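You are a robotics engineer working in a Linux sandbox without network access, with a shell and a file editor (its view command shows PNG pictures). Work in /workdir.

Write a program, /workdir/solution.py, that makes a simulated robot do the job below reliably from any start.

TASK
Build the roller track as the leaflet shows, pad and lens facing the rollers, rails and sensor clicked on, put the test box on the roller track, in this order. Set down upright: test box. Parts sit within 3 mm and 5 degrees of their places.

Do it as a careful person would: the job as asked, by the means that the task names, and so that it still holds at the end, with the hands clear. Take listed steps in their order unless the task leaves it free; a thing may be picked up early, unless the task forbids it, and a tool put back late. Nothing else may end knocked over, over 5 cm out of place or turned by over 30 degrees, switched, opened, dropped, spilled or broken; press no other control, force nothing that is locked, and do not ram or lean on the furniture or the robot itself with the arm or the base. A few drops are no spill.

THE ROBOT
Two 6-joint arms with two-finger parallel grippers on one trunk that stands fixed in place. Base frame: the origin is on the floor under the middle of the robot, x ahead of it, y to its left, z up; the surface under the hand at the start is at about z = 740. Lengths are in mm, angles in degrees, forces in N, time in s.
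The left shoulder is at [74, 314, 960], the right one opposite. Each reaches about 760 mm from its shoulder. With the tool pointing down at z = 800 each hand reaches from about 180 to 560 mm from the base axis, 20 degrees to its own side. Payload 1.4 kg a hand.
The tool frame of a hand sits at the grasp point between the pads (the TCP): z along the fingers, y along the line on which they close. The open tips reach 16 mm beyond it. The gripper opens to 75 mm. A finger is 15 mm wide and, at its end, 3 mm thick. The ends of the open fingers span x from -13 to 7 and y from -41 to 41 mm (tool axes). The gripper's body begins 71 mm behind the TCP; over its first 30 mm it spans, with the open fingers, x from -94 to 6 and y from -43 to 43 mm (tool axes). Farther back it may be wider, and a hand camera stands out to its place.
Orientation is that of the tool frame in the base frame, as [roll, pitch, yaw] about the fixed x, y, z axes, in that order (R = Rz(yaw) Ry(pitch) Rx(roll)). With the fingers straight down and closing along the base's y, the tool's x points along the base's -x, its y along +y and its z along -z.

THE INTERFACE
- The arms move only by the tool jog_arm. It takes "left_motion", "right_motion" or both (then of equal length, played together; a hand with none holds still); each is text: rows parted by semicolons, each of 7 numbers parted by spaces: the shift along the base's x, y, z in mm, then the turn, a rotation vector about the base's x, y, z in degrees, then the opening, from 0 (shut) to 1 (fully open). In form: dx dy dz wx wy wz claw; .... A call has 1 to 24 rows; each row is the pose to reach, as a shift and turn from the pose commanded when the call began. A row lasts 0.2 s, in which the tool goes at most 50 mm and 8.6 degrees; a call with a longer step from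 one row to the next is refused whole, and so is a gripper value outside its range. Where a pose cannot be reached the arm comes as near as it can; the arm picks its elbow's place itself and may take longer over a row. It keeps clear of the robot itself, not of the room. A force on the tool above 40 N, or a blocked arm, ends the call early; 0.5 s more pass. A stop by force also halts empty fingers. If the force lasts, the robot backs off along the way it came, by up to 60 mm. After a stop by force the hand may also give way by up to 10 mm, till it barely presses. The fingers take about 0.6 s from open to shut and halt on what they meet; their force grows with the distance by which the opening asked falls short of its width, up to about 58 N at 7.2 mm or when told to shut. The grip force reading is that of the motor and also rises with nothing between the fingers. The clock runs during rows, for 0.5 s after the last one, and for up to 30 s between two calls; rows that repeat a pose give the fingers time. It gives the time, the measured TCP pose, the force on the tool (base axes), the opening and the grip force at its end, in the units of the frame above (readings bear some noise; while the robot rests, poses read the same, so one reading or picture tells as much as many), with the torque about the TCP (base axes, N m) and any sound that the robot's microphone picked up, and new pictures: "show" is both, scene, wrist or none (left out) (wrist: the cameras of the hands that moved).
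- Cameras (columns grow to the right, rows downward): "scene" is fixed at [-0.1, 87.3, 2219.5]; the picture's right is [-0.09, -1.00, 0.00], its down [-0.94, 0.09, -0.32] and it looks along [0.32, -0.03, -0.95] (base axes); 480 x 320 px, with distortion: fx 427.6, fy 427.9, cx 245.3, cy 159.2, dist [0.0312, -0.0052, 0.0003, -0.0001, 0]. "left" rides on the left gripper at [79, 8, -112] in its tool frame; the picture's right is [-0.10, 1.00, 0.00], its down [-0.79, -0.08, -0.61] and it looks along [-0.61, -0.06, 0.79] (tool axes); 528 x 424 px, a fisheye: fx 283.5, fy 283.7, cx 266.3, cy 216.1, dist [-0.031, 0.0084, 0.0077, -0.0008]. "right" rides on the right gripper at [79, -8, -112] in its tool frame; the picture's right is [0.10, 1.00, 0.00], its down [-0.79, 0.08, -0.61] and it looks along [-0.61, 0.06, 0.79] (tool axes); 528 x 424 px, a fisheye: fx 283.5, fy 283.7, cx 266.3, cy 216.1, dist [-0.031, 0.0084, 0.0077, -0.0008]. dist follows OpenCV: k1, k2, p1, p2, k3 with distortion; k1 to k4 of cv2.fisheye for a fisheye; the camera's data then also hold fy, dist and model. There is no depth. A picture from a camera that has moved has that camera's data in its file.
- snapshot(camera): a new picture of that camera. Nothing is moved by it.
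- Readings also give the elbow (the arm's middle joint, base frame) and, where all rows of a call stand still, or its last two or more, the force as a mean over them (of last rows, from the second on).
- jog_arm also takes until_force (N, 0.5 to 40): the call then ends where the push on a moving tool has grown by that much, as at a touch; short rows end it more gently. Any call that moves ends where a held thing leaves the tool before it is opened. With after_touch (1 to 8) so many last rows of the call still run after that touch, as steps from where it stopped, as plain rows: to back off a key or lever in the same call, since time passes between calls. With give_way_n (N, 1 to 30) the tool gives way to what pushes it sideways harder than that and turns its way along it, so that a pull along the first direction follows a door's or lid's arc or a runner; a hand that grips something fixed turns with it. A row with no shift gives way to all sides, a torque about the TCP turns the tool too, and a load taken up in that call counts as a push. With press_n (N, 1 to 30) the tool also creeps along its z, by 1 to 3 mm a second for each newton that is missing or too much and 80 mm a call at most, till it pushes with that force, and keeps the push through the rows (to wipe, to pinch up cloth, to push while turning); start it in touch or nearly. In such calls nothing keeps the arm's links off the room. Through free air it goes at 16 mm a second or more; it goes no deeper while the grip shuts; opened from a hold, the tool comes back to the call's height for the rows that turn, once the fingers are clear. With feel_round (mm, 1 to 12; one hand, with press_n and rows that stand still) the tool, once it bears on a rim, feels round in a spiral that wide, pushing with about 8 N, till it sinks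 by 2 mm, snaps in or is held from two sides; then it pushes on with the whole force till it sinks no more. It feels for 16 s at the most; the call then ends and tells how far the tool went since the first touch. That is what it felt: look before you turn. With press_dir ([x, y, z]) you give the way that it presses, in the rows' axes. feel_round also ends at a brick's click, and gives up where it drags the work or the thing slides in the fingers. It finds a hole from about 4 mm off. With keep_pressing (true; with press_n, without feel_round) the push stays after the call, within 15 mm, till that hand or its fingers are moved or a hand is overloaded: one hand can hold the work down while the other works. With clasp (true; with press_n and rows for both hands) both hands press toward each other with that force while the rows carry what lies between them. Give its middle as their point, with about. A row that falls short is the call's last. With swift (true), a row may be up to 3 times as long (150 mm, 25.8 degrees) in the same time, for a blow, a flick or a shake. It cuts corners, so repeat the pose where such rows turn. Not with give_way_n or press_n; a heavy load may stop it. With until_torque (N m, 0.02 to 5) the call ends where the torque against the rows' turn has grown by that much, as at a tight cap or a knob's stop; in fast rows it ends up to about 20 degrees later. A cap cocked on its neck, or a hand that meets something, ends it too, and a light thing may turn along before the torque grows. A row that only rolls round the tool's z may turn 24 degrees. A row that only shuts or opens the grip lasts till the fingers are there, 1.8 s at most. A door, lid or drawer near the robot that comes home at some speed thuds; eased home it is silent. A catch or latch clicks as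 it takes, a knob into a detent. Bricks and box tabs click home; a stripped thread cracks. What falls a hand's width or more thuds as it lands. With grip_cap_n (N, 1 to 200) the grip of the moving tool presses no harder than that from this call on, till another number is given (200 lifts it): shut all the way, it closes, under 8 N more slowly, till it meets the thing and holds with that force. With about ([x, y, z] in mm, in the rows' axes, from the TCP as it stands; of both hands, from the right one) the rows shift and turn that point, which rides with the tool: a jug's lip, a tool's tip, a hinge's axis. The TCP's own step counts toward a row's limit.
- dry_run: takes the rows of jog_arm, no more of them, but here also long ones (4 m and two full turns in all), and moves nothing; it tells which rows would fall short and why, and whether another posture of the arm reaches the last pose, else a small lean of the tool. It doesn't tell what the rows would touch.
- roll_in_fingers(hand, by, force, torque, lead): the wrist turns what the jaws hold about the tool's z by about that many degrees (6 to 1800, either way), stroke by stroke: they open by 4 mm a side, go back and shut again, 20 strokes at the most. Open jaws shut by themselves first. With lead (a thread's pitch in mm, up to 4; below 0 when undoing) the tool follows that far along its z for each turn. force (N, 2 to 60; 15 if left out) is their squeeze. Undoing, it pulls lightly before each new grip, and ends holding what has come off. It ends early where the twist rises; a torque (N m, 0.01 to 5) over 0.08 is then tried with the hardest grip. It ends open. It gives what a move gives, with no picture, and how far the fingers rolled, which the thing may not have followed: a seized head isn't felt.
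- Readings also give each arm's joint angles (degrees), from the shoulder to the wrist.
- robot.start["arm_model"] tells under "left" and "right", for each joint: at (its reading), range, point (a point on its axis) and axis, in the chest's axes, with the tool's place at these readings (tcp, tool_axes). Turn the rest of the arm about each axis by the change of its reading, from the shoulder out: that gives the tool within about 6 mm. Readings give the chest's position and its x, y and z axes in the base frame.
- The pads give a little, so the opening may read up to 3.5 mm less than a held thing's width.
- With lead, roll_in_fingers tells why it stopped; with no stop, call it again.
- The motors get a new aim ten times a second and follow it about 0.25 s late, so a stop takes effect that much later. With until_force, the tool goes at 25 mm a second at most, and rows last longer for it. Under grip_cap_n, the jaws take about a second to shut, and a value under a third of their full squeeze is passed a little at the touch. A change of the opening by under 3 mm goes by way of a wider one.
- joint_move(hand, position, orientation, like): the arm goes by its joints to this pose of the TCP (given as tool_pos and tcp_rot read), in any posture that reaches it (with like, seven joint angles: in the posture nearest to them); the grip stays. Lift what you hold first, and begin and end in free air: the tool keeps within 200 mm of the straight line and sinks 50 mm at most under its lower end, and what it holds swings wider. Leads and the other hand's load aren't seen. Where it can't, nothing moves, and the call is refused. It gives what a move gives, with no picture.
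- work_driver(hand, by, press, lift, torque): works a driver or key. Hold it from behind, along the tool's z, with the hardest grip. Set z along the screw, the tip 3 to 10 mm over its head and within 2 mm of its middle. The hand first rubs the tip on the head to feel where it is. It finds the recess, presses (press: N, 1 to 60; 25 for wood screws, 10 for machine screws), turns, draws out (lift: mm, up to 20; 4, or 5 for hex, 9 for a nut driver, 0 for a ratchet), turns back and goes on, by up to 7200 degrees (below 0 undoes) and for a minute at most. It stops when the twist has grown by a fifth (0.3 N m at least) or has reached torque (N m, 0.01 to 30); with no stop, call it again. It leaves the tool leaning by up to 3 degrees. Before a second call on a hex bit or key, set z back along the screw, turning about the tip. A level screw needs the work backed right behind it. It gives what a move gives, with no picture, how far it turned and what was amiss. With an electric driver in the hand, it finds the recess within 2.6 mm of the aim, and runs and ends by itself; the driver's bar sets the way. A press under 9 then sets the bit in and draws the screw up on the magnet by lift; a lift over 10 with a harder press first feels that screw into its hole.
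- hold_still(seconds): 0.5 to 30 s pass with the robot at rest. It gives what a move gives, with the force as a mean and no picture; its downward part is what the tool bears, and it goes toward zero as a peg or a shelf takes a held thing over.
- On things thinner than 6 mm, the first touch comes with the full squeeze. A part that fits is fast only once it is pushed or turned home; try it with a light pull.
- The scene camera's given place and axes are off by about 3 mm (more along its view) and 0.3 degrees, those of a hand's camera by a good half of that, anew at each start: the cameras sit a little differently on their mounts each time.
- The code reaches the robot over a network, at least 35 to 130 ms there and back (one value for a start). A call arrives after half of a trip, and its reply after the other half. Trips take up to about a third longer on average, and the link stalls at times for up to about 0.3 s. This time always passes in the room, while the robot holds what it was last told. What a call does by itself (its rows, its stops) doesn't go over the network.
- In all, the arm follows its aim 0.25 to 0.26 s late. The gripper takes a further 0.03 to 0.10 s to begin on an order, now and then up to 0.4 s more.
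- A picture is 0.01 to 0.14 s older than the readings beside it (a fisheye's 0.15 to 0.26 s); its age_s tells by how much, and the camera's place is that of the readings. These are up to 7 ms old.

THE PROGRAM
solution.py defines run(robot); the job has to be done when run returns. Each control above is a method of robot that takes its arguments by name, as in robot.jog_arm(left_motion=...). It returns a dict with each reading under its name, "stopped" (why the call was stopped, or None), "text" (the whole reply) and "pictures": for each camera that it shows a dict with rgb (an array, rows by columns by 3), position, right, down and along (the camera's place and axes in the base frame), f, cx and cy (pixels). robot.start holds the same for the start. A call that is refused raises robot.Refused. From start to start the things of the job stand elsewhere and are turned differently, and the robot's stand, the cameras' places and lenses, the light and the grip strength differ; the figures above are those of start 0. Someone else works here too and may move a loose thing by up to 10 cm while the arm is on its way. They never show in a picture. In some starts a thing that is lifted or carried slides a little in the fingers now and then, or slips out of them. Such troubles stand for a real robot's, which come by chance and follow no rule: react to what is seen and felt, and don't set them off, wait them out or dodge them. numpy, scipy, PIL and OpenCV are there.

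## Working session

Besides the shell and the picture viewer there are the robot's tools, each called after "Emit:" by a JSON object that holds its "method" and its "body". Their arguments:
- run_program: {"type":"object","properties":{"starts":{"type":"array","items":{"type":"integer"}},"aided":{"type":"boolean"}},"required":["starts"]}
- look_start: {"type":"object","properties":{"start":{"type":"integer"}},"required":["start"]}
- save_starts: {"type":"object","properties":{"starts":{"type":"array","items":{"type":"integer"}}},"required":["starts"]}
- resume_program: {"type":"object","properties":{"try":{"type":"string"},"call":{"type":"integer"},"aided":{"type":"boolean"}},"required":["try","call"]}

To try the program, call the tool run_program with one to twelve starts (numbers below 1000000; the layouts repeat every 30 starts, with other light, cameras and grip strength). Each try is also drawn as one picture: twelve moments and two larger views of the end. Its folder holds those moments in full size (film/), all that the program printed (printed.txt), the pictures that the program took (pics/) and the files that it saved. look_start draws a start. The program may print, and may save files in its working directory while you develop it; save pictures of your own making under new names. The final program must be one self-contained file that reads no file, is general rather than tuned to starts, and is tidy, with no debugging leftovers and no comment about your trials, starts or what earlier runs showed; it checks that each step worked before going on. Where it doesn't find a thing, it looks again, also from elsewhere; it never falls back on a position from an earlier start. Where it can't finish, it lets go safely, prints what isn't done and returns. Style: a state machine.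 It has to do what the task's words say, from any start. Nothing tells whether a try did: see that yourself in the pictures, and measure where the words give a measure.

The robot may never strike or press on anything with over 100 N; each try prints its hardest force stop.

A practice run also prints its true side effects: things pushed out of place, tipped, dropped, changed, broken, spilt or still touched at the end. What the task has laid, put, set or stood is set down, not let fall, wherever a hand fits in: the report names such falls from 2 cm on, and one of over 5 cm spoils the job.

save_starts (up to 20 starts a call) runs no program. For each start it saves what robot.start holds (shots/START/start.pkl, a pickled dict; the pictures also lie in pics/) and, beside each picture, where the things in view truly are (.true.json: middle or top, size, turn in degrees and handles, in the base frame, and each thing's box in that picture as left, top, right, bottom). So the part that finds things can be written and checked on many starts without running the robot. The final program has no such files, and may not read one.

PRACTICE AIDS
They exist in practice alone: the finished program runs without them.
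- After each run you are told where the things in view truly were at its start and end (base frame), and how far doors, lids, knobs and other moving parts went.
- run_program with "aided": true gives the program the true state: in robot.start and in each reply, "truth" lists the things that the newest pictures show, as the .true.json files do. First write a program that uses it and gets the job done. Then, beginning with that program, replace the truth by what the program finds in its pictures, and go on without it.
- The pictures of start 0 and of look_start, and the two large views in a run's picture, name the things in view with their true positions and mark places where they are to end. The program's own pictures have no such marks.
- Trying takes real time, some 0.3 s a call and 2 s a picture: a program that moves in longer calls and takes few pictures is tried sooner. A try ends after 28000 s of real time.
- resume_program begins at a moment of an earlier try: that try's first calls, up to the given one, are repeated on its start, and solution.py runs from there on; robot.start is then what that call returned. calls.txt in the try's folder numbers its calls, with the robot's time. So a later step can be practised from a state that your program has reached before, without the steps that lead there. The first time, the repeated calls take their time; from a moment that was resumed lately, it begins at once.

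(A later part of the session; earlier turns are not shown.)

Emit:
{"method": "run_program", "body": {"starts": [30044,30070,30098,30134,30199,89], "aided": true}}

```text
start 30044: the program ran to its end; ended at 89 s after 35 calls; force stops 0; side effects: none; picture: runs/020_start30044/film.png
truly, at the start (base frame, mm): track roller middle [414.0, 314.0, 766.0], turned -168.0 degrees; track roller middle [455.0, 323.0, 766.0], turned -168.0 degrees; track roller middle [537.0, 340.0, 766.0], turned -168.0 degrees; track roller middle [578.0, 349.0, 766.0], turned -168.0 degrees; track roller middle [619.0, 357.0, 766.0], turned -168.0 degrees; brake roller middle [496.0, 332.0, 766.0], turned -168.0 degrees; track roller middle [660.0, 366.0, 766.0], turned -168.0 degrees; end stop middle [569.0, -292.0, 771.0], turned -92.0 degrees; guide rail middle [248.0, 99.0, 753.0], turned -91.0 degrees; guide rail middle [326.0, 53.0, 753.0], turned -87.0 degrees; photo sensor middle [594.0, -196.0, 765.0], turned -171.0 degrees; test box middle [360.0, -306.0, 775.0], turned 69.0 degrees; roller track top [455.0, 9.0, 796.0], turned -90.0 degrees; roller cradle middle [536.0, 340.0, 754.0], turned -78.0 degrees
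truly, at the end (base frame, mm): track roller middle [414.0, 314.0, 766.0], turned -168.0 degrees; track roller middle [455.0, 323.0, 766.0], turned -168.0 degrees; track roller middle [537.0, 340.0, 766.0], turned -168.0 degrees; track roller middle [578.0, 349.0, 766.0], turned -168.0 degrees; track roller middle [619.0, 357.0, 766.0], turned -168.0 degrees; brake roller middle [496.0, 332.0, 766.0], turned -168.0 degrees; track roller middle [660.0, 366.0, 766.0], turned -168.0 degrees; end stop middle [569.0, -292.0, 771.0], turned -92.0 degrees; guide rail middle [258.0, 99.0, 753.0], turned -95.0 degrees; guide rail middle [326.0, 53.0, 753.0], turned -87.0 degrees; photo sensor middle [594.0, -196.0, 765.0], turned -171.0 degrees; test box middle [360.0, -306.0, 775.0], turned 69.0 degrees; roller track top [455.0, 9.0, 796.0], turned -90.0 degrees
grasp: toppled
SCENARIO OVER 1
There is no way to place the track roller.
Not done: track roller, track roller, track roller, track roller, track roller, track roller, brake roller, gu

start 30070: the program ran to its end; ended at 214 s after 97 calls; force stops 0; side effects: none; picture: runs/020_start30070/film.png
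truly, at the start (base frame, mm): track roller middle [395.0, 388.0, 766.0], turned -158.0 degrees; track roller middle [434.0, 403.0, 766.0], turned -158.0 degrees; track roller middle [512.0, 435.0, 766.0], turned -158.0 degrees; track roller middle [551.0, 450.0, 766.0], turned -158.0 degrees; track roller middle [590.0, 466.0, 766.0], turned -158.0 degrees; brake roller middle [473.0, 419.0, 766.0], turned -158.0 degrees; track roller middle [629.0, 481.0, 766.0], turned -158.0 degrees; end stop middle [463.0, -184.0, 771.0], turned 16.0 degrees; guide rail middle [305.0, -14.0, 753.0], turned -92.0 degrees; guide rail middle [369.0, 80.0, 753.0], turned -92.0 degrees; photo sensor middle [650.0, 37.0, 765.0], turned 175.0 degrees; test box middle [473.0, -366.0, 775.0], turned 163.0 degrees; roller track top [505.0, 109.0, 796.0], turned -90.0 degrees; roller cradle middle [511.0, 434.0, 754.0], turned -68.0 degrees
truly, at the end (base frame, mm): track roller middle [395.0, 388.0, 766.0], turned -158.0 degrees; track roller middle [434.0, 403.0, 766.0], turned -158.0 degrees; track roller middle [512.0, 435.0, 766.0], turned -158.0 degrees; track roller middle [551.0, 450.0, 766.0], turned -158.0 degrees; track roller middle [590.0, 466.0, 766.0], turned -158.0 degrees; brake roller middle [473.0, 419.0, 766.0], turned -158.0 degrees; track roller middle [629.0, 481.0, 766.0], turned -158.0 degrees; end stop middle [297.0, 264.0, 771.0], turned 0.0 degrees; guide rail middle [305.0, -14.0, 753.0], turned -92.0 degrees; guide rail middle [369.0, 80.0, 753.0], turned -92.0 degrees; photo sensor middle [650.0, 37.0, 765.0], turned 175.0 degrees; test box middle [473.0, -366.0, 775.0], turned 163.0 degrees; roller track top [505.0, 109.0, 796.0], turned -90.0 degrees
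grasp: toppled
grasp: the fingers are held up above the part
SCENARIO OVER 2
There is no way to place the track roller.
Not done: track roller, track roller, track roller, track roller, track roller, track roller, brake roller, gu

start 30098: the program ran to its end; ended at 101 s after 35 calls; force stops 0; side effects: none; picture: runs/020_start30098/film.png
truly, at the start (base frame, mm): track roller middle [293.0, 257.0, 766.0], turned 172.0 degrees; track roller middle [334.0, 251.0, 766.0], turned 172.0 degrees; track roller middle [418.0, 240.0, 766.0], turned 172.0 degrees; track roller middle [459.0, 235.0, 766.0], turned 172.0 degrees; track roller middle [501.0, 229.0, 766.0], turned 172.0 degrees; brake roller middle [376.0, 246.0, 766.0], turned 172.0 degrees; track roller middle [543.0, 224.0, 766.0], turned 172.0 degrees; end stop middle [301.0, -364.0, 771.0], turned -12.0 degrees; guide rail middle [242.0, -46.0, 753.0], turned 87.0 degrees; guide rail middle [293.0, -18.0, 753.0], turned -87.0 degrees; photo sensor middle [565.0, -260.0, 765.0], turned -38.0 degrees; test box middle [413.0, -504.0, 775.0], turned -46.0 degrees; roller track top [455.0, -41.0, 796.0], turned -90.0 degrees; roller cradle middle [417.0, 241.0, 754.0], turned -98.0 degrees
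truly, at the end (base frame, mm): track roller middle [293.0, 257.0, 766.0], turned 172.0 degrees; track roller middle [334.0, 251.0, 766.0], turned 172.0 degrees; track roller middle [418.0, 240.0, 766.0], turned 172.0 degrees; track roller middle [459.0, 235.0, 766.0], turned 172.0 degrees; track roller middle [501.0, 229.0, 766.0], turned 172.0 degrees; brake roller middle [376.0, 246.0, 766.0], turned 172.0 degrees; track roller middle [543.0, 224.0, 766.0], turned 172.0 degrees; end stop middle [301.0, -364.0, 771.0], turned -12.0 degrees; guide rail middle [242.0, -46.0, 753.0], turned 87.0 degrees; guide rail middle [293.0, -18.0, 753.0], turned -87.0 degrees; photo sensor middle [556.0, -251.0, 765.0], turned -39.0 degrees; test box middle [413.0, -504.0, 775.0], turned -46.0 degrees; roller track top [455.0, -41.0, 796.0], turned -90.0 degrees
grasp: toppled
SCENARIO OVER 1
There is no way to place the track roller.
Not done: track roller, track roller, track roller, track roller, track roller, track roller, brake roller, gu

start 30134: the program ran to its end; ended at 86 s after 33 calls; force stops 0; side effects: none; picture: runs/020_start30134/film.png
truly, at the start (base frame, mm): track roller middle [414.0, 314.0, 766.0], turned -168.0 degrees; track roller middle [455.0, 323.0, 766.0], turned -168.0 degrees; track roller middle [537.0, 340.0, 766.0], turned -168.0 degrees; track roller middle [578.0, 349.0, 766.0], turned -168.0 degrees; track roller middle [619.0, 357.0, 766.0], turned -168.0 degrees; brake roller middle [496.0, 332.0, 766.0], turned -168.0 degrees; track roller middle [660.0, 366.0, 766.0], turned -168.0 degrees; end stop middle [569.0, -292.0, 771.0], turned -92.0 degrees; guide rail middle [248.0, 99.0, 753.0], turned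 -91.0 degrees; guide rail middle [326.0, 53.0, 753.0], turned -87.0 degrees; photo sensor middle [594.0, -196.0, 765.0], turned -171.0 degrees; test box middle [360.0, -306.0, 775.0], turned 69.0 degrees; roller track top [455.0, 9.0, 796.0], turned -90.0 degrees; roller cradle middle [536.0, 340.0, 754.0], turned -78.0 degrees
truly, at the end (base frame, mm): track roller middle [414.0, 314.0, 766.0], turned -168.0 degrees; track roller middle [455.0, 323.0, 766.0], turned -168.0 degrees; track roller middle [537.0, 340.0, 766.0], turned -168.0 degrees; track roller middle [578.0, 349.0, 766.0], turned -168.0 degrees; track roller middle [619.0, 357.0, 766.0], turned -168.0 degrees; brake roller middle [496.0, 332.0, 766.0], turned -168.0 degrees; track roller middle [660.0, 366.0, 766.0], turned -168.0 degrees; end stop middle [569.0, -292.0, 771.0], turned -92.0 degrees; guide rail middle [248.0, 99.0, 753.0], turned -91.0 degrees; guide rail middle [326.0, 53.0, 753.0], turned -87.0 degrees; photo sensor middle [594.0, -196.0, 765.0], turned -171.0 degrees; test box middle [320.0, -288.0, 775.0], turned 69.0 degrees; roller track top [455.0, 9.0, 796.0], turned -90.0 degrees
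grasp: toppled
SCENARIO OVER 1
There is no way to place the track roller.
Not done: track roller, track roller, track roller, track roller, track roller, track roller, brake roller, gu

start 30199: the program ran to its end; ended at 164 s after 71 calls; force stops 0; side effects: none; picture: runs/020_start30199/film.png
truly, at the start (base frame, mm): track roller middle [406.0, 358.0, 766.0], turned 162.0 degrees; track roller middle [446.0, 345.0, 766.0], turned 162.0 degrees; track roller middle [525.0, 319.0, 766.0], turned 162.0 degrees; track roller middle [565.0, 306.0, 766.0], turned 162.0 degrees; track roller middle [605.0, 293.0, 766.0], turned 162.0 degrees; brake roller middle [486.0, 332.0, 766.0], turned 162.0 degrees; track roller middle [645.0, 280.0, 766.0], turned 162.0 degrees; end stop middle [481.0, -248.0, 771.0], turned -23.0 degrees; guide rail middle [301.0, -45.0, 753.0], turned 79.0 degrees; guide rail middle [378.0, -16.0, 753.0], turned -89.0 degrees; photo sensor middle [354.0, -370.0, 765.0], turned -18.0 degrees; test box middle [354.0, -282.0, 775.0], turned 20.0 degrees; roller track top [505.0, 9.0, 796.0], turned -90.0 degrees; roller cradle middle [525.0, 319.0, 754.0], turned -108.0 degrees
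truly, at the end (base frame, mm): track roller middle [406.0, 358.0, 766.0], turned 162.0 degrees; track roller middle [446.0, 345.0, 766.0], turned 162.0 degrees; track roller middle [525.0, 319.0, 766.0], turned 162.0 degrees; track roller middle [565.0, 306.0, 766.0], turned 162.0 degrees; track roller middle [605.0, 293.0, 766.0], turned 162.0 degrees; brake roller middle [486.0, 332.0, 766.0], turned 162.0 degrees; track roller middle [645.0, 280.0, 766.0], turned 162.0 degrees; end stop middle [314.0, 409.0, 771.0], turned -179.0 degrees; guide rail middle [301.0, -45.0, 753.0], turned 79.0 degrees; guide rail middle [378.0, -16.0, 753.0], turned -89.0 degrees; photo sensor middle [354.0, -370.0, 765.0], turned -18.0 degrees; test box middle [356.0, -251.0, 775.0], turned 22.0 degrees; roller track top [505.0, 9.0, 796.0], turned -90.0 degrees
grasp: toppled
SCENARIO OVER 1
There is no way to place the track roller.
Not done: track roller, track roller, track roller, track roller, track roller, track roller, brake roller, gu

start 89: the program ran to its end; ended at 412 s after 227 calls; force stops 0; side effects: none; picture: runs/020_start89/film.png
truly, at the start (base frame, mm): track roller middle [289.0, 465.0, 766.0], turned 167.0 degrees; track roller middle [330.0, 456.0, 766.0], turned 167.0 degrees; track roller middle [412.0, 438.0, 766.0], turned 167.0 degrees; track roller middle [453.0, 429.0, 766.0], turned 167.0 degrees; track roller middle [494.0, 419.0, 766.0], turned 167.0 degrees; brake roller middle [371.0, 447.0, 766.0], turned 167.0 degrees; track roller middle [535.0, 410.0, 766.0], turned 167.0 degrees; end stop middle [452.0, -152.0, 771.0], turned -4.0 degrees; guide rail middle [179.0, 125.0, 753.0], turned -91.0 degrees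; guide rail middle [248.0, 113.0, 753.0], turned -75.0 degrees; photo sensor middle [209.0, -151.0, 765.0], turned 66.0 degrees; test box middle [314.0, -155.0, 775.0], turned 23.0 degrees; roller track top [405.0, 109.0, 796.0], turned -90.0 degrees; roller cradle middle [411.0, 438.0, 754.0], turned -103.0 degrees
truly, at the end (base frame, mm): track roller middle [406.0, -17.0, 784.0], turned 90.0 degrees; track roller middle [404.0, 67.0, 784.0], turned 90.0 degrees; track roller middle [405.0, 109.0, 784.0], turned 90.0 degrees; track roller middle [404.0, 151.0, 784.0], turned 90.0 degrees; track roller middle [404.0, 193.0, 784.0], turned 90.0 degrees; brake roller middle [405.0, 25.0, 784.0], turned 90.0 degrees; track roller middle [404.0, 235.0, 784.0], turned 90.0 degrees; end stop middle [452.0, -152.0, 771.0], turned -4.0 degrees; guide rail middle [179.0, 125.0, 753.0], turned -91.0 degrees; guide rail middle [472.0, 109.0, 811.0], turned -90.0 degrees; photo sensor middle [209.0, -151.0, 765.0], turned 66.0 degrees; test box middle [314.0, -155.0, 775.0], turned 23.0 degrees; roller track top [405.0, 109.0, 796.0], turned -90.0 degrees; roller cradle middle [412.0, 438.0, 754.0], turned -103.0 degrees
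There is no way to place the guide rail.
Not done: guide rail, end stop, photo sensor, test box
```

```bash
cd /workdir/dev; ls; wc -l src/*; cat build.sh; tail -40 runs/020_start89/log.txt 2>/dev/null || ls runs | tail
```

```text
aided.py
all.pkl
base0.py
build.sh
e.py
e1.py
e2.py
e3.py
e4.py
e5.py
e6.py
ed.py
fitall.py
fitframe.py
frame.pkl
hooks.py
kin.py
kin0.py
leaf.pkl
lg.sh
load.py
m.py
old_p7_job.py
part.sh
pp.py
show.py
src
t.py
t1.py
t2.py
t3.py
t4.py
t5.py
t6.py
t7.py
tfeet.py
tgrey.py
thand.py
tlie.py
topple.py
tplan.py
troller.py
truthsite.py
tsurvey.py
view.py
vis.py
x1.py
   192 src/p1_geometry.py
   282 src/p2_models.py
   189 src/p3_vision.py
   189 src/p4_arm.py
   468 src/p5_planner.py
   211 src/p6_survey.py
   229 src/p7_worker.py
   441 src/p8_job.py
  2201 total
#!/bin/bash
# build.sh [extra dev files...]; 'final' builds without hooks
cd /workdir/dev
if [ "$1" = final ]; then cat src/p*.py | grep -v '^ *log(' > ../solution.py; else cat src/p*.py hooks.py "$@" > ../solution.py; fi
python3 -m py_compile ../solution.py && wc -l ../solution.pyls: cannot access 'runs': No such file or directory
```

```bash
cd /workdir/dev; cat src/p1* src/p2*
```

```text
"""Builds the roller track of the leaflet and sets the test box on it.

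The scene camera maps the table. Each part is then carried by a planned grasp; the hand camera fits
edge models of the part and of the frame, and the arm is steered by their difference.
Lengths are in mm, angles in degrees; poses are 4 x 4 matrices in the base frame.
"""
import copy
from contextlib import suppress
from dataclasses import dataclass
from functools import lru_cache
from itertools import product

import cv2
import numpy as np
from scipy import fft
from scipy.spatial.transform import Rotation

TABLE = 740.0


class Trouble(Exception):
    """A step did not have the effect that it should have."""


# ---------------------------------------------------------------------------------------------
# Poses
# ---------------------------------------------------------------------------------------------

def rot(vector):
    return Rotation.from_rotvec(np.asarray(vector, float), degrees=True).as_matrix()


def rvec(R):
    return Rotation.from_matrix(R).as_rotvec(degrees=True)


def pose(p=(0, 0, 0), R=np.eye(3)):
    p, R = np.asarray(p, float), np.asarray(R, float)
    T = np.zeros(np.broadcast_shapes(p.shape[:-1], R.shape[:-2]) + (4, 4))
    T[..., :3, :3], T[..., :3, 3], T[..., 3, 3] = R, p, 1
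    return T


def turn(x=0, y=0, z=0):
    return pose(R=rot((x, y, z)))


def flat(x, y, yaw, z=TABLE):
    return pose((x, y, z), rot((0, 0, yaw)))


def yaw_of(T):
    return np.degrees(np.arctan2(-T[0, 1], T[1, 1]))


def upright(T):
    return T[2, 2] > 0.9


def raised(T, height):
    return pose((0, 0, height)) @ T


def inv(T):
    R = np.swapaxes(T[..., :3, :3], -1, -2)
    return pose(-(R @ T[..., :3, 3:])[..., 0], R)


def carry(T, points):
    """The points (n x 3) as moved by a pose, or by each of a stack of poses."""
    moved = np.asarray(points, float) @ np.swapaxes(T[..., :3, :3], -1, -2)
    return moved + (T[..., None, :3, 3] if T.ndim > 2 else T[:3, 3])


def twist(d):
    d = np.asarray(d, float)
    return pose(d[..., :3], rot(d[..., 3:]))


def untwist(T):
    return np.concatenate([T[..., :3, 3], rvec(T[..., :3, :3])], -1)


def difference(A, B):
    """The shift and the rotation vector, in base axes, that lead from pose A to pose B."""
    return np.concatenate([B[..., :3, 3] - A[..., :3, 3],
                           rvec(B[..., :3, :3] @ np.swapaxes(A[..., :3, :3], -1, -2))], -1)


def displaced(T, d):
    """The inverse of difference: T shifted and turned about its own origin."""
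    d = np.asarray(d, float)
    return pose(T[..., :3, 3] + d[..., :3], rot(d[..., 3:]) @ T[..., :3, :3])


def norm(v):
    return np.linalg.norm(v, axis=-1)


def close(A, B, distance, angle):
    d = difference(A, B)
    return norm(d[:3]) < distance and norm(d[3:]) < angle


def grid(*axes):
    return np.stack(np.meshgrid(*axes, indexing='ij'), -1).reshape(-1, len(axes)).astype(float)


def span(reach, step):
    count = int(reach / step)
    return np.arange(-count, count + 1) * step


# ---------------------------------------------------------------------------------------------
# Kinematics. A posture is (azimuth, wrist radius, wrist height, pitch, roll, spin).
# ---------------------------------------------------------------------------------------------

SIDE = {'left': 1, 'right': -1}
OTHER = {'left': 'right', 'right': 'left'}
DOWN = np.diag([-1.0, 1.0, -1.0])
WRIST = np.array([44.0, 0.0, 166.3])
UPPER_ARM, FOREARM, FOREARM_BEND, WRIST_LINK = 264.0, 252.24, 13.76, 74.0
JOINT_LOW = np.array([-148, -88, FOREARM_BEND, -88, 2, -118])
JOINT_HIGH = np.array([173, 118, 175, 88, 178, 118])


def shoulder(hand):
    return np.array([60.0, 300.0 * SIDE[hand], 960.0])


def posture_of(hand, T):
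    M = T[..., :3, :3] @ DOWN
    w = T[..., :3, 3] - T[..., :3, :3] @ WRIST - shoulder(hand)
    az = np.arctan2(w[..., 1], w[..., 0])
    c, s = np.cos(az)[..., None], np.sin(az)[..., None]
    ahead, across = c * M[..., 0, :] + s * M[..., 1, :], c * M[..., 1, :] - s * M[..., 0, :]
    return np.stack([np.degrees(az), np.hypot(w[..., 0], w[..., 1]), w[..., 2],
                     np.degrees(np.arctan2(ahead[..., 2], M[..., 2, 2])),
                     -np.degrees(np.arcsin(np.clip(across[..., 2], -1, 1))),
                     np.degrees(np.arctan2(across[..., 0], across[..., 1]))], -1)


def in_arm_plane(hand, u, radius, height):
    az = np.radians(u[..., 0])
    return shoulder(hand) + np.stack([radius * np.cos(az), radius * np.sin(az), height], -1)


def tool_of(hand, u):
    R = (rot(u[..., :1] * [0, 0, 1]) @ Rotation.from_euler('YXZ', u[..., 3:], degrees=True).as_matrix() @ DOWN)
    return pose(in_arm_plane(hand, u, u[..., 1], u[..., 2]) + R @ WRIST, R)


def forearm_end(u):
    pitch = np.radians(u[..., 3])
    return u[..., 1] + WRIST_LINK * np.sin(pitch), u[..., 2] + WRIST_LINK * np.cos(pitch)


def joints_of(hand, u):
    """Joint angles of a posture; one that is out of reach gets an almost straight elbow."""
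    radius, height = forearm_end(u)
    d = np.clip(np.hypot(radius - 20, height), 30, UPPER_ARM + FOREARM - 1)
    bend = np.degrees(np.arccos((d * d - UPPER_ARM ** 2 - FOREARM ** 2) / (2 * UPPER_ARM * FOREARM)))
    lean = np.degrees(np.arctan2(radius - 20, height)
                      - np.arccos((d * d + UPPER_ARM ** 2 - FOREARM ** 2) / (2 * d * UPPER_ARM)))
    elbow, s = bend + FOREARM_BEND, SIDE[hand]
    return np.stack([-s * u[..., 0], lean, elbow, u[..., 3] - lean - elbow + 180,
                     90 + s * u[..., 4], s * u[..., 5]], -1)


def joint_room(hand, u):
    """How far the joint that is nearest to its end is from it."""
    q = joints_of(hand, u)
    room = np.minimum(q - JOINT_LOW, JOINT_HIGH - q)
    room[..., 2] -= 15
    return room.min(-1)


def within_limits(q):
    return np.clip(q, JOINT_LOW + 1, JOINT_HIGH - 1)


def tool_at(hand, q):
    s, lean, fore = SIDE[hand], np.radians(q[..., 1]), np.radians(q[..., 1] + q[..., 2] - FOREARM_BEND)
    pitch = q[..., 1] + q[..., 2] + q[..., 3] - 180
    radius = 20 + UPPER_ARM * np.sin(lean) + FOREARM * np.sin(fore) - WRIST_LINK * np.sin(np.radians(pitch))
    height = UPPER_ARM * np.cos(lean) + FOREARM * np.cos(fore) - WRIST_LINK * np.cos(np.radians(pitch))
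    return tool_of(hand, np.stack([-s * q[..., 0], radius, height, pitch, s * (q[..., 4] - 90), s * q[..., 5]], -1))


def joint_jacobian(hand, q):
    """Shift and turn of the tool for one degree of each joint."""
    return difference(tool_at(hand, q), tool_at(hand, q + 0.01 * np.eye(6))).T / 0.01


# ---------------------------------------------------------------------------------------------
# Models. The frame's x runs along the track toward the end stop, its y toward the sensor post.
# A part's origin is its middle; built in, its axes are those of the frame.
# ---------------------------------------------------------------------------------------------

def box_edges(box, skip=()):
    """The edges of a box (x0, x1, y0, y1, z0, z1), less those of the faces in skip, such as 'z0'."""
    limits = np.reshape(box, (3, 2)).astype(float)
    edges = []
    for axis in range(3):
        i, j = (axis + 1) % 3, (axis + 2) % 3
        for m, n in ((0, 0), (0, 1), (1, 0), (1, 1)):
            if f'{"xyz"[i]}{m}' not in skip and f'{"xyz"[j]}{n}' not in skip:
                ends = np.zeros((2, 3))
                ends[:, axis], ends[:, i], ends[:, j] = limits[axis], limits[i, m], limits[j, n]
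                edges.append(ends)
    return edges


def centred(x, y, z):
    return -x, x, -y, y, -z, z


class Shape:
    """A body as a camera sees it: boxes and cylinders that hide things, and the edges that show.

    A cylinder is (axis, middle, radius, half length), a ring is (axis, middle, radius).
    """

    def __init__(self, boxes=(), cylinders=(), lines=(), rings=(), step=2.5):
        self.boxes = np.sort(np.array(boxes, float).reshape(-1, 3, 2), axis=2)
        self.cylinders = [(axis, np.array(middle, float), radius, half) for axis, middle, radius, half in cylinders]
        points, tangents = [np.zeros((0, 3))], [np.zeros((0, 3))]
        for a, b in np.array(lines, float):
            count = max(1, round(norm(b - a) / step))
            points.append(a + np.outer((np.arange(count) + 0.5) / count, b - a))
            tangents.append(np.tile((b - a) / norm(b - a), (count, 1)))
        for axis, middle, radius in rings:
            angle = np.linspace(0, 2 * np.pi, max(12, round(2 * np.pi * radius / step)), endpoint=False)[:, None]
            e1, e2 = np.eye(3)[(axis + 1) % 3], np.eye(3)[(axis + 2) % 3]
            points.append(middle + radius * (np.cos(angle) * e1 + np.sin(angle) * e2))
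            tangents.append(np.cos(angle) * e2 - np.sin(angle) * e1)
        self.points, self.tangents = np.vstack(points), np.vstack(tangents)

    @classmethod
    def union(cls, members):
        """One shape from pairs of a shape and its offset."""
        whole = cls()
        whole.boxes = np.vstack([s.boxes + np.reshape(at, (3, 1)) for s, at in members])
        whole.cylinders = [(a, middle + at, r, h) for s, at in members for a, middle, r, h in s.cylinders]
        whole.points = np.vstack([s.points + at for s, at in members])
        whole.tangents = np.vstack([s.tangents for s, _ in members])
        return whole

    def outline(self, eye):
        """Edge points and their directions, with the cylinders' silhouettes as seen from eye."""
        points, tangents = [self.points], [self.tangents]
        for axis, middle, radius, half in self.cylinders:
            along = np.eye(3)[axis]
            toward = (eye - middle) * (1 - along)
            ratio = min(radius / norm(toward), 0.99)
            toward /= norm(toward)
            count = max(2, round(half / 1.5))
            line = middle + radius * ratio * toward + np.outer((2 * np.arange(count) + 1) / count - 1, half * along)
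            side = radius * np.sqrt(1 - ratio ** 2) * np.cross(along, toward)
            points += [line + side, line - side]
            tangents.append(np.tile(along, (2 * count, 1)))
        return np.vstack(points), np.vstack(tangents)

    def hides(self, eye, points, grow=-0.15):
        """Which of the points lie behind the body."""
        ray = points - eye
        ray[np.abs(ray) < 1e-9] = 1e-9
        end = 1 - 0.3 / norm(ray)
        a = (self.boxes[:, :, 0] - grow - eye) / ray[:, None]
        b = (self.boxes[:, :, 1] + grow - eye) / ray[:, None]
        enter, leave = np.minimum(a, b).max(2), np.maximum(a, b).min(2)
        hidden = ((enter < leave) & (enter < end[:, None]) & (leave > 0)).any(1)
        for axis, middle, radius, half in self.cylinders:
            origin, across = eye - middle, [(axis + 1) % 3, (axis + 2) % 3]
            square, mixed = (ray[:, across] ** 2).sum(1), ray[:, across] @ origin[across]
            root = mixed ** 2 - square * (origin[across] @ origin[across] - (radius + grow) ** 2)
            root = np.sqrt(np.maximum(root, 0))
            a, b = (-half - grow - origin[axis]) / ray[:, axis], (half + grow - origin[axis]) / ray[:, axis]
            enter = np.maximum((-mixed - root) / square, np.minimum(a, b))
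            leave = np.minimum((root - mixed) / square, np.maximum(a, b))
            hidden |= (enter < leave) & (enter < end) & (leave > 0)
        return hidden


SLOT_X = (np.arange(7) - 3) * 42.0
BRAKE_SLOT = 5
PLATE_TOP, AXLE_HEIGHT, CRADLE_AXLE_HEIGHT = 57.5, 43.5, 26.0


def slotted_wall(x0, x1, y0, y1, z0, top, slots, chamfer):
    """Boxes and edges of a wall along x with slots (x, half width, bottom) cut into its top."""
    boxes, start = [], x0
    corners, skipped = [(x0, z0), (x0, top)], []
    for x, half, bottom in slots:
        boxes += [(start, x - half, y0, y1, z0, top - chamfer / 2), (x - half, x + half, y0, y1, z0, bottom)]
        start = x + half
        skipped += [len(corners), len(corners) + 4]
        corners += [(x - half - chamfer, top), (x - half, top - chamfer), (x - half, bottom),
                    (x + half, bottom), (x + half, top - chamfer), (x + half + chamfer, top)]
    boxes.append((start, x1, y0, y1, z0, top - chamfer / 2))
    corners += [(x1, top), (x1, z0)]
    lines = [[(x, y0, z), (x, y1, z)] for x, z in corners]
    for y in (y0, y1):
        lines += [[(a[0], y, a[1]), (b[0], y, b[1])]
                  for i, (a, b) in enumerate(zip(corners, corners[1:])) if i not in skipped]
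    return boxes, lines


def frame_shape():
    boxes, lines, cylinders, rings = [], [], [], []
    slots = [(x, 4.4, 39.5) for x in SLOT_X] + [(161, 7.6, 27.5)]
    for s in (1, -1):
        wall, edges = slotted_wall(-156, 187, 62 * s, 72 * s, 1, PLATE_TOP, slots, 1.5)
        flange = (-156, 187, 72 * s, 86.6 * s, 0, 2.5)
        boxes += wall + [flange]
        lines += edges + box_edges(flange, ['y0', 'z0']) + [[(-156, 62 * s, 1), (187, 62 * s, 1)]]
        cylinders += [(2, (x, 67 * s, 64.2), 2.9, 6.7) for x in (-105, 105)]
        rings += [(2, (x, 67 * s, 70.9), 2.9) for x in (-105, 105)]
    for box, skip in (((-150.8, -135.6, -62, 62, 1, 16.7), ['y0', 'y1']), ((127.2, 142.4, -62, 62, 1, 16.7), ['y0', 'y1']),
                      ((49.4, 76.7, 87.3, 112.5, 0, 57.2), ['z0']), ((59.3, 66.7, 96.3, 103.7, 57.2, 68.2), [])):
        boxes.append(box)
        lines += box_edges(box, skip)
    return Shape(boxes, cylinders, lines, rings)


def cradle_shape():
    base = (-145, 145, -78, 78, 0, 7)
    boxes, lines = [base], box_edges(base)
    for s in (1, -1):
        wall, edges = slotted_wall(-145, 145, 62 * s, 72 * s, 7, 29, [(x, 4.5, 22) for x in SLOT_X], 0.01)
        boxes, lines = boxes + wall, lines + [e for e in edges if e[0][2] > 28.995 or e[1][2] > 28.995]
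    return Shape(boxes, lines=lines, step=3)


def roller_shape():
    ends = (1, -1)
    return Shape(cylinders=[(1, (0, 0, 0), 12.5, 55.6)] + [(1, (0, 65.7 * s, 0), 4, 5.7) for s in ends], step=2,
                 rings=[(1, (0, y * s, 0), r) for s in ends for y, r in ((58.1, 11.3), (60, 9.35), (60, 4), (70.8, 3.5))])


def block_shape(half, extra=None, rings=(), step=2.5):
    boxes = [centred(*half)] + ([extra] if extra else [])
    return Shape(boxes, lines=[edge for box in boxes for edge in box_edges(box)], rings=rings, step=step)


def skin_of(half):
    """Points on the faces of a block, a little way in from its edges."""
    inner = [np.linspace(2.5 - h, h - 2.5, int(h / 4) + 2) for h in half]
    return np.vstack([grid(*inner[:axis], [-half[axis], half[axis]], *inner[axis + 1:]) for axis in range(3)])


@dataclass(eq=False)
class Kind:
    """What is known beforehand about one sort of part."""
    name: str
    colour: str
    half: tuple                 # half its size
    shape: Shape
    grips: list                 # (closing axis, grip point, width, cost)
    entry: float                # how far it sinks into its seat
    feet: list                  # where it meets its seat
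    wiggle: tuple               # how far it is rubbed about to find its seat: along x, along y, round z
    aim: tuple                  # how near to its seat it has to be steered, along x and y
    play: tuple = (0, 0)        # whether its seat leaves it free along x and y
    click: bool = False
    mark: tuple = None          # the colour and the points of what tells its front from its back
    round: bool = False
    gap: float = 10.0           # the room on each side between it and the open fingers
    squeeze: float = 200.0
    eye: tuple = None           # a point that the hand camera should see while it is held
    falls: tuple = ()           # the turns by which it can topple

    def __post_init__(self):
        self.half = np.array(self.half, float)
        self.turns = [turn(z=angle) for angle in ([0] if self.mark else [0, 180])]
        self.lies = [raised(np.eye(4), self.half[2])] + [
            raised(turn(*fall), -carry(turn(*fall), self.shape.points)[:, 2].min()) for fall in self.falls]
        if self.round:
            self.solids = [((0, 0, 0), (0, 49, 0), 12.5), ((0, 0, 0), (0, 68, 0), 4)]
            self.skin = np.vstack([carry(turn(y=angle), grid([0], span(50, 10), [12.5])) for angle in range(0, 360, 30)])
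            self.normals = self.skin * (1, 0, 1) / 12.5
        else:
            self.solids, self.skin = [((0, 0, 0), self.half, 0)], skin_of(self.half)
            self.normals = np.trunc(self.skin / self.half)


def roller_kind(name, colour):
    return Kind(name, colour, (12.5, 72, 12.5), roller_shape(), round=True, gap=5.5,
                grips=[(0, (0, y, z), 25, abs(y) / 10 + (z - 3) / 2) for y in (0, -22, 22) for z in (3, 9)],
                entry=25, feet=[(0, -67, 0), (0, 67, 0)], wiggle=(2.5, 1, 0.8), aim=(2.5, 1.4))


ROLLER = roller_kind('track roller', 'grey')
BRAKE = roller_kind('brake roller', 'blue')
RAIL = Kind('guide rail', 'blue', (142.5, 7, 13),
            block_shape((142.3, 7, 13), rings=[(2, (x, 0, 13), 3.85) for x in (-105, 105)] * 2, step=2),
            grips=[(1, (x, 0, 8), 14, (x / 28) ** 2) for x in span(120, 15)], eye=(105, 0, 13),
            entry=13.5, feet=[(-105, 0, -13), (105, 0, -13)], wiggle=(3, 5, 0.7), aim=(2, 2.5), click=True,
            falls=((90, 0, 0), (-90, 0, 0)))
STOP = Kind('end stop', 'yellow', (7, 76, 31), block_shape((6.8, 75.5, 31), (-10.8, -6.8, -44, 44, -1, 25)),
            grips=[(0, (-2, y, 21), 18, abs(y) / 10) for y in (0, -25, 25)] + [(0, (0, y, 21), 14, 25) for y in (-64, 64)],
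            entry=30, feet=[(0, -67, -31), (0, 67, -31)], wiggle=(3, 0, 1), aim=(2.5, 1.5), play=(0, 1),
            mark=('dark', grid([-9.5], span(36, 9), [8, 14, 20])), falls=((0, 90, 0), (0, -83, 0)))
SENSOR = Kind('photo sensor', 'orange', (11, 9, 25), block_shape((10.6, 8.7, 24.8), (-7.7, 7.7, -9.5, -8.7, 6.5, 22.2), [(2, (0, 3, 25.6), 1.8)], 1.2),
              grips=[(axis, (0, 0, z), width, 4 * axis + (z - 9) / 2) for axis, width in ((0, 22), (1, 18)) for z in (9, 18)],
              entry=11, feet=[(0, 0, -25)], wiggle=(3.5, 3.5, 2), aim=(0.9, 0.9), click=True,
              mark=('green', grid(span(0.7, 0.7), 3 + span(0.7, 0.7), [26])),
              falls=((90, 0, 0), (-90, 0, 0), (0, 90, 0), (0, -90, 0)))
BOX = Kind('test box', 'brown', (65, 27.5, 35), block_shape((64.6, 27.2, 35), step=3), squeeze=30,
           grips=[(1, (x, 0, 19), 55, abs(x) / 3) for x in (0, -20, 20)],
           entry=6, feet=[(0, 0, -35)], wiggle=(0, 0, 0), aim=(1.5, 1.5), play=(1, 1), falls=((90, 0, 0), (-90, 0, 0)))
STOCK = {ROLLER: 6, BRAKE: 1, RAIL: 2, STOP: 1, BOX: 1, SENSOR: 1}
FRAME, CRADLE = frame_shape(), cradle_shape()

FRAME_SOLIDS = ([((15.5, y, 29), (171.5, 5, 28.7), 0) for y in (-67, 67)]
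                + [((x, y, 58), (0, 0, 10.5), 3) for x in (-105, 105) for y in (-67, 67)]
                + [((x, 0, 8), (8, 62, 8.5), 0) for x in (-143, 135)]
                + [((63, 100, 29), (14, 12.5, 28.5), 0), ((63, 100, 63), (4, 4, 5.5), 0)])
CRADLE_SOLIDS = [((0, 0, 3.5), (145, 78, 3.5), 0)] + [((0, y, 14.5), (145, 5, 14.5), 0) for y in (-67, 67)]


def leaflet_steps():
    """The leaflet's order of work: each step is a kind of part and its seats in the frame."""
    return [(ROLLER, [pose((x, 0, AXLE_HEIGHT)) for x in np.delete(SLOT_X, BRAKE_SLOT)]),
            (BRAKE, [pose((SLOT_X[BRAKE_SLOT], 0, AXLE_HEIGHT))]),
            (RAIL, [pose((0, y, 71)) for y in (67, -67)]),
            (STOP, [pose((161, 0, 59))]),
            (SENSOR, [pose((63, 100, 83))]),
            (BOX, [pose((0, 0, 91))])]


# The gripper, in tool axes. A finger's section is (z, thickness, x of its back edge).
FINGER = np.array([(16, 3.0, -6), (14, 3.1, -6.1), (8, 4.15, -13.2), (0, 5.6, -21.1), (-10, 7.3, -29.1),
                   (-22, 12.1, -39.1), (-34, 17.1, -49.1), (-46, 22.1, -62), (-58, 24.5, -88)])
FINGER_FRONT, FULL_OPENING = 6.5, 75.0
GAZE = np.array([-0.21, 0, 0.978])      # the hand camera's line of sight that is clear of the fingers
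CAMERA_PLACE = np.array([79, 0, -112])
MOUNT = {'left': pose((79, 7.8, -111.7), rot((-28.46, -31.37, 91.74))),
         'right': pose((79, -7.8, -111.7), rot((-30.58, -27.71, 81.06)))}


def finger_shape(opening):
    """The edges of the fingers that stand out against the table."""
    lines = []
    for s in (1, -1):
        outer = [(6, s * (opening / 2 + thick), z) for z, thick, _ in FINGER[1:-1]]
        back = [(x, s * (opening / 2 + 0.04 * (16 - z)), z) for z, _, x in FINGER[1:-2]]
        tip = [(3, s * (opening / 2 + 0.5), 21.3), (3, s * (opening / 2 + 2), 21.3)]
        lines += [*zip(outer, outer[1:]), *zip(back, back[1:])] + 4 * [tip]
    return Shape(lines=lines, step=1.5)


@lru_cache(None)
def gripper_balls(opening):
    """Balls (x, y, z, radius) that fill the gripper."""
    balls = []
    for z in (14.5, 11, 7, 2, -4, -11, -19, -28, -38, -48):
        thick, back = (np.interp(-z, -FINGER[:, 0], FINGER[:, i]) for i in (1, 2))
        y = opening / 2 + 0.04 * (16 - z) + thick / 2
        for x in np.linspace(back + thick / 2, FINGER_FRONT - thick / 2, 4 if z > 5 or z < -30 else 5):
            balls += [(x, y, z, thick / 2), (x, -y, z, thick / 2)]
    balls += [(x, y, -72, 17) for x in (-79, -56, -32, -9) for y in (-35, 0, 35)]
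    balls += [(-44, 0, z, 33) for z in (-100, -130, -166)]
    balls += [(x, 0, -120, 15) for x in (5, 30, 55)] + [(85, 0, -120, 25)]
    return np.array(balls)


def arm_balls(hand, u):
    """Balls that fill the wrist and the forearm, for a stack of postures."""
    pitch, lean = np.radians(u[:, 3]), np.radians(joints_of(hand, u)[:, 1])
    end, elbow = np.array(forearm_end(u)), np.array([20 + UPPER_ARM * np.sin(lean), UPPER_ARM * np.cos(lean)])
    motor = np.array([u[:, 1] + 65 * np.cos(pitch), u[:, 2] - 65 * np.sin(pitch)])
    middles = [motor] + [end + (elbow - end) * part for part in (0, 0.25, 0.5, 0.75, 1)]
    return np.stack([in_arm_plane(hand, u, *m) for m in middles], 1), np.array([36, 45, 45, 45, 45, 45])
```

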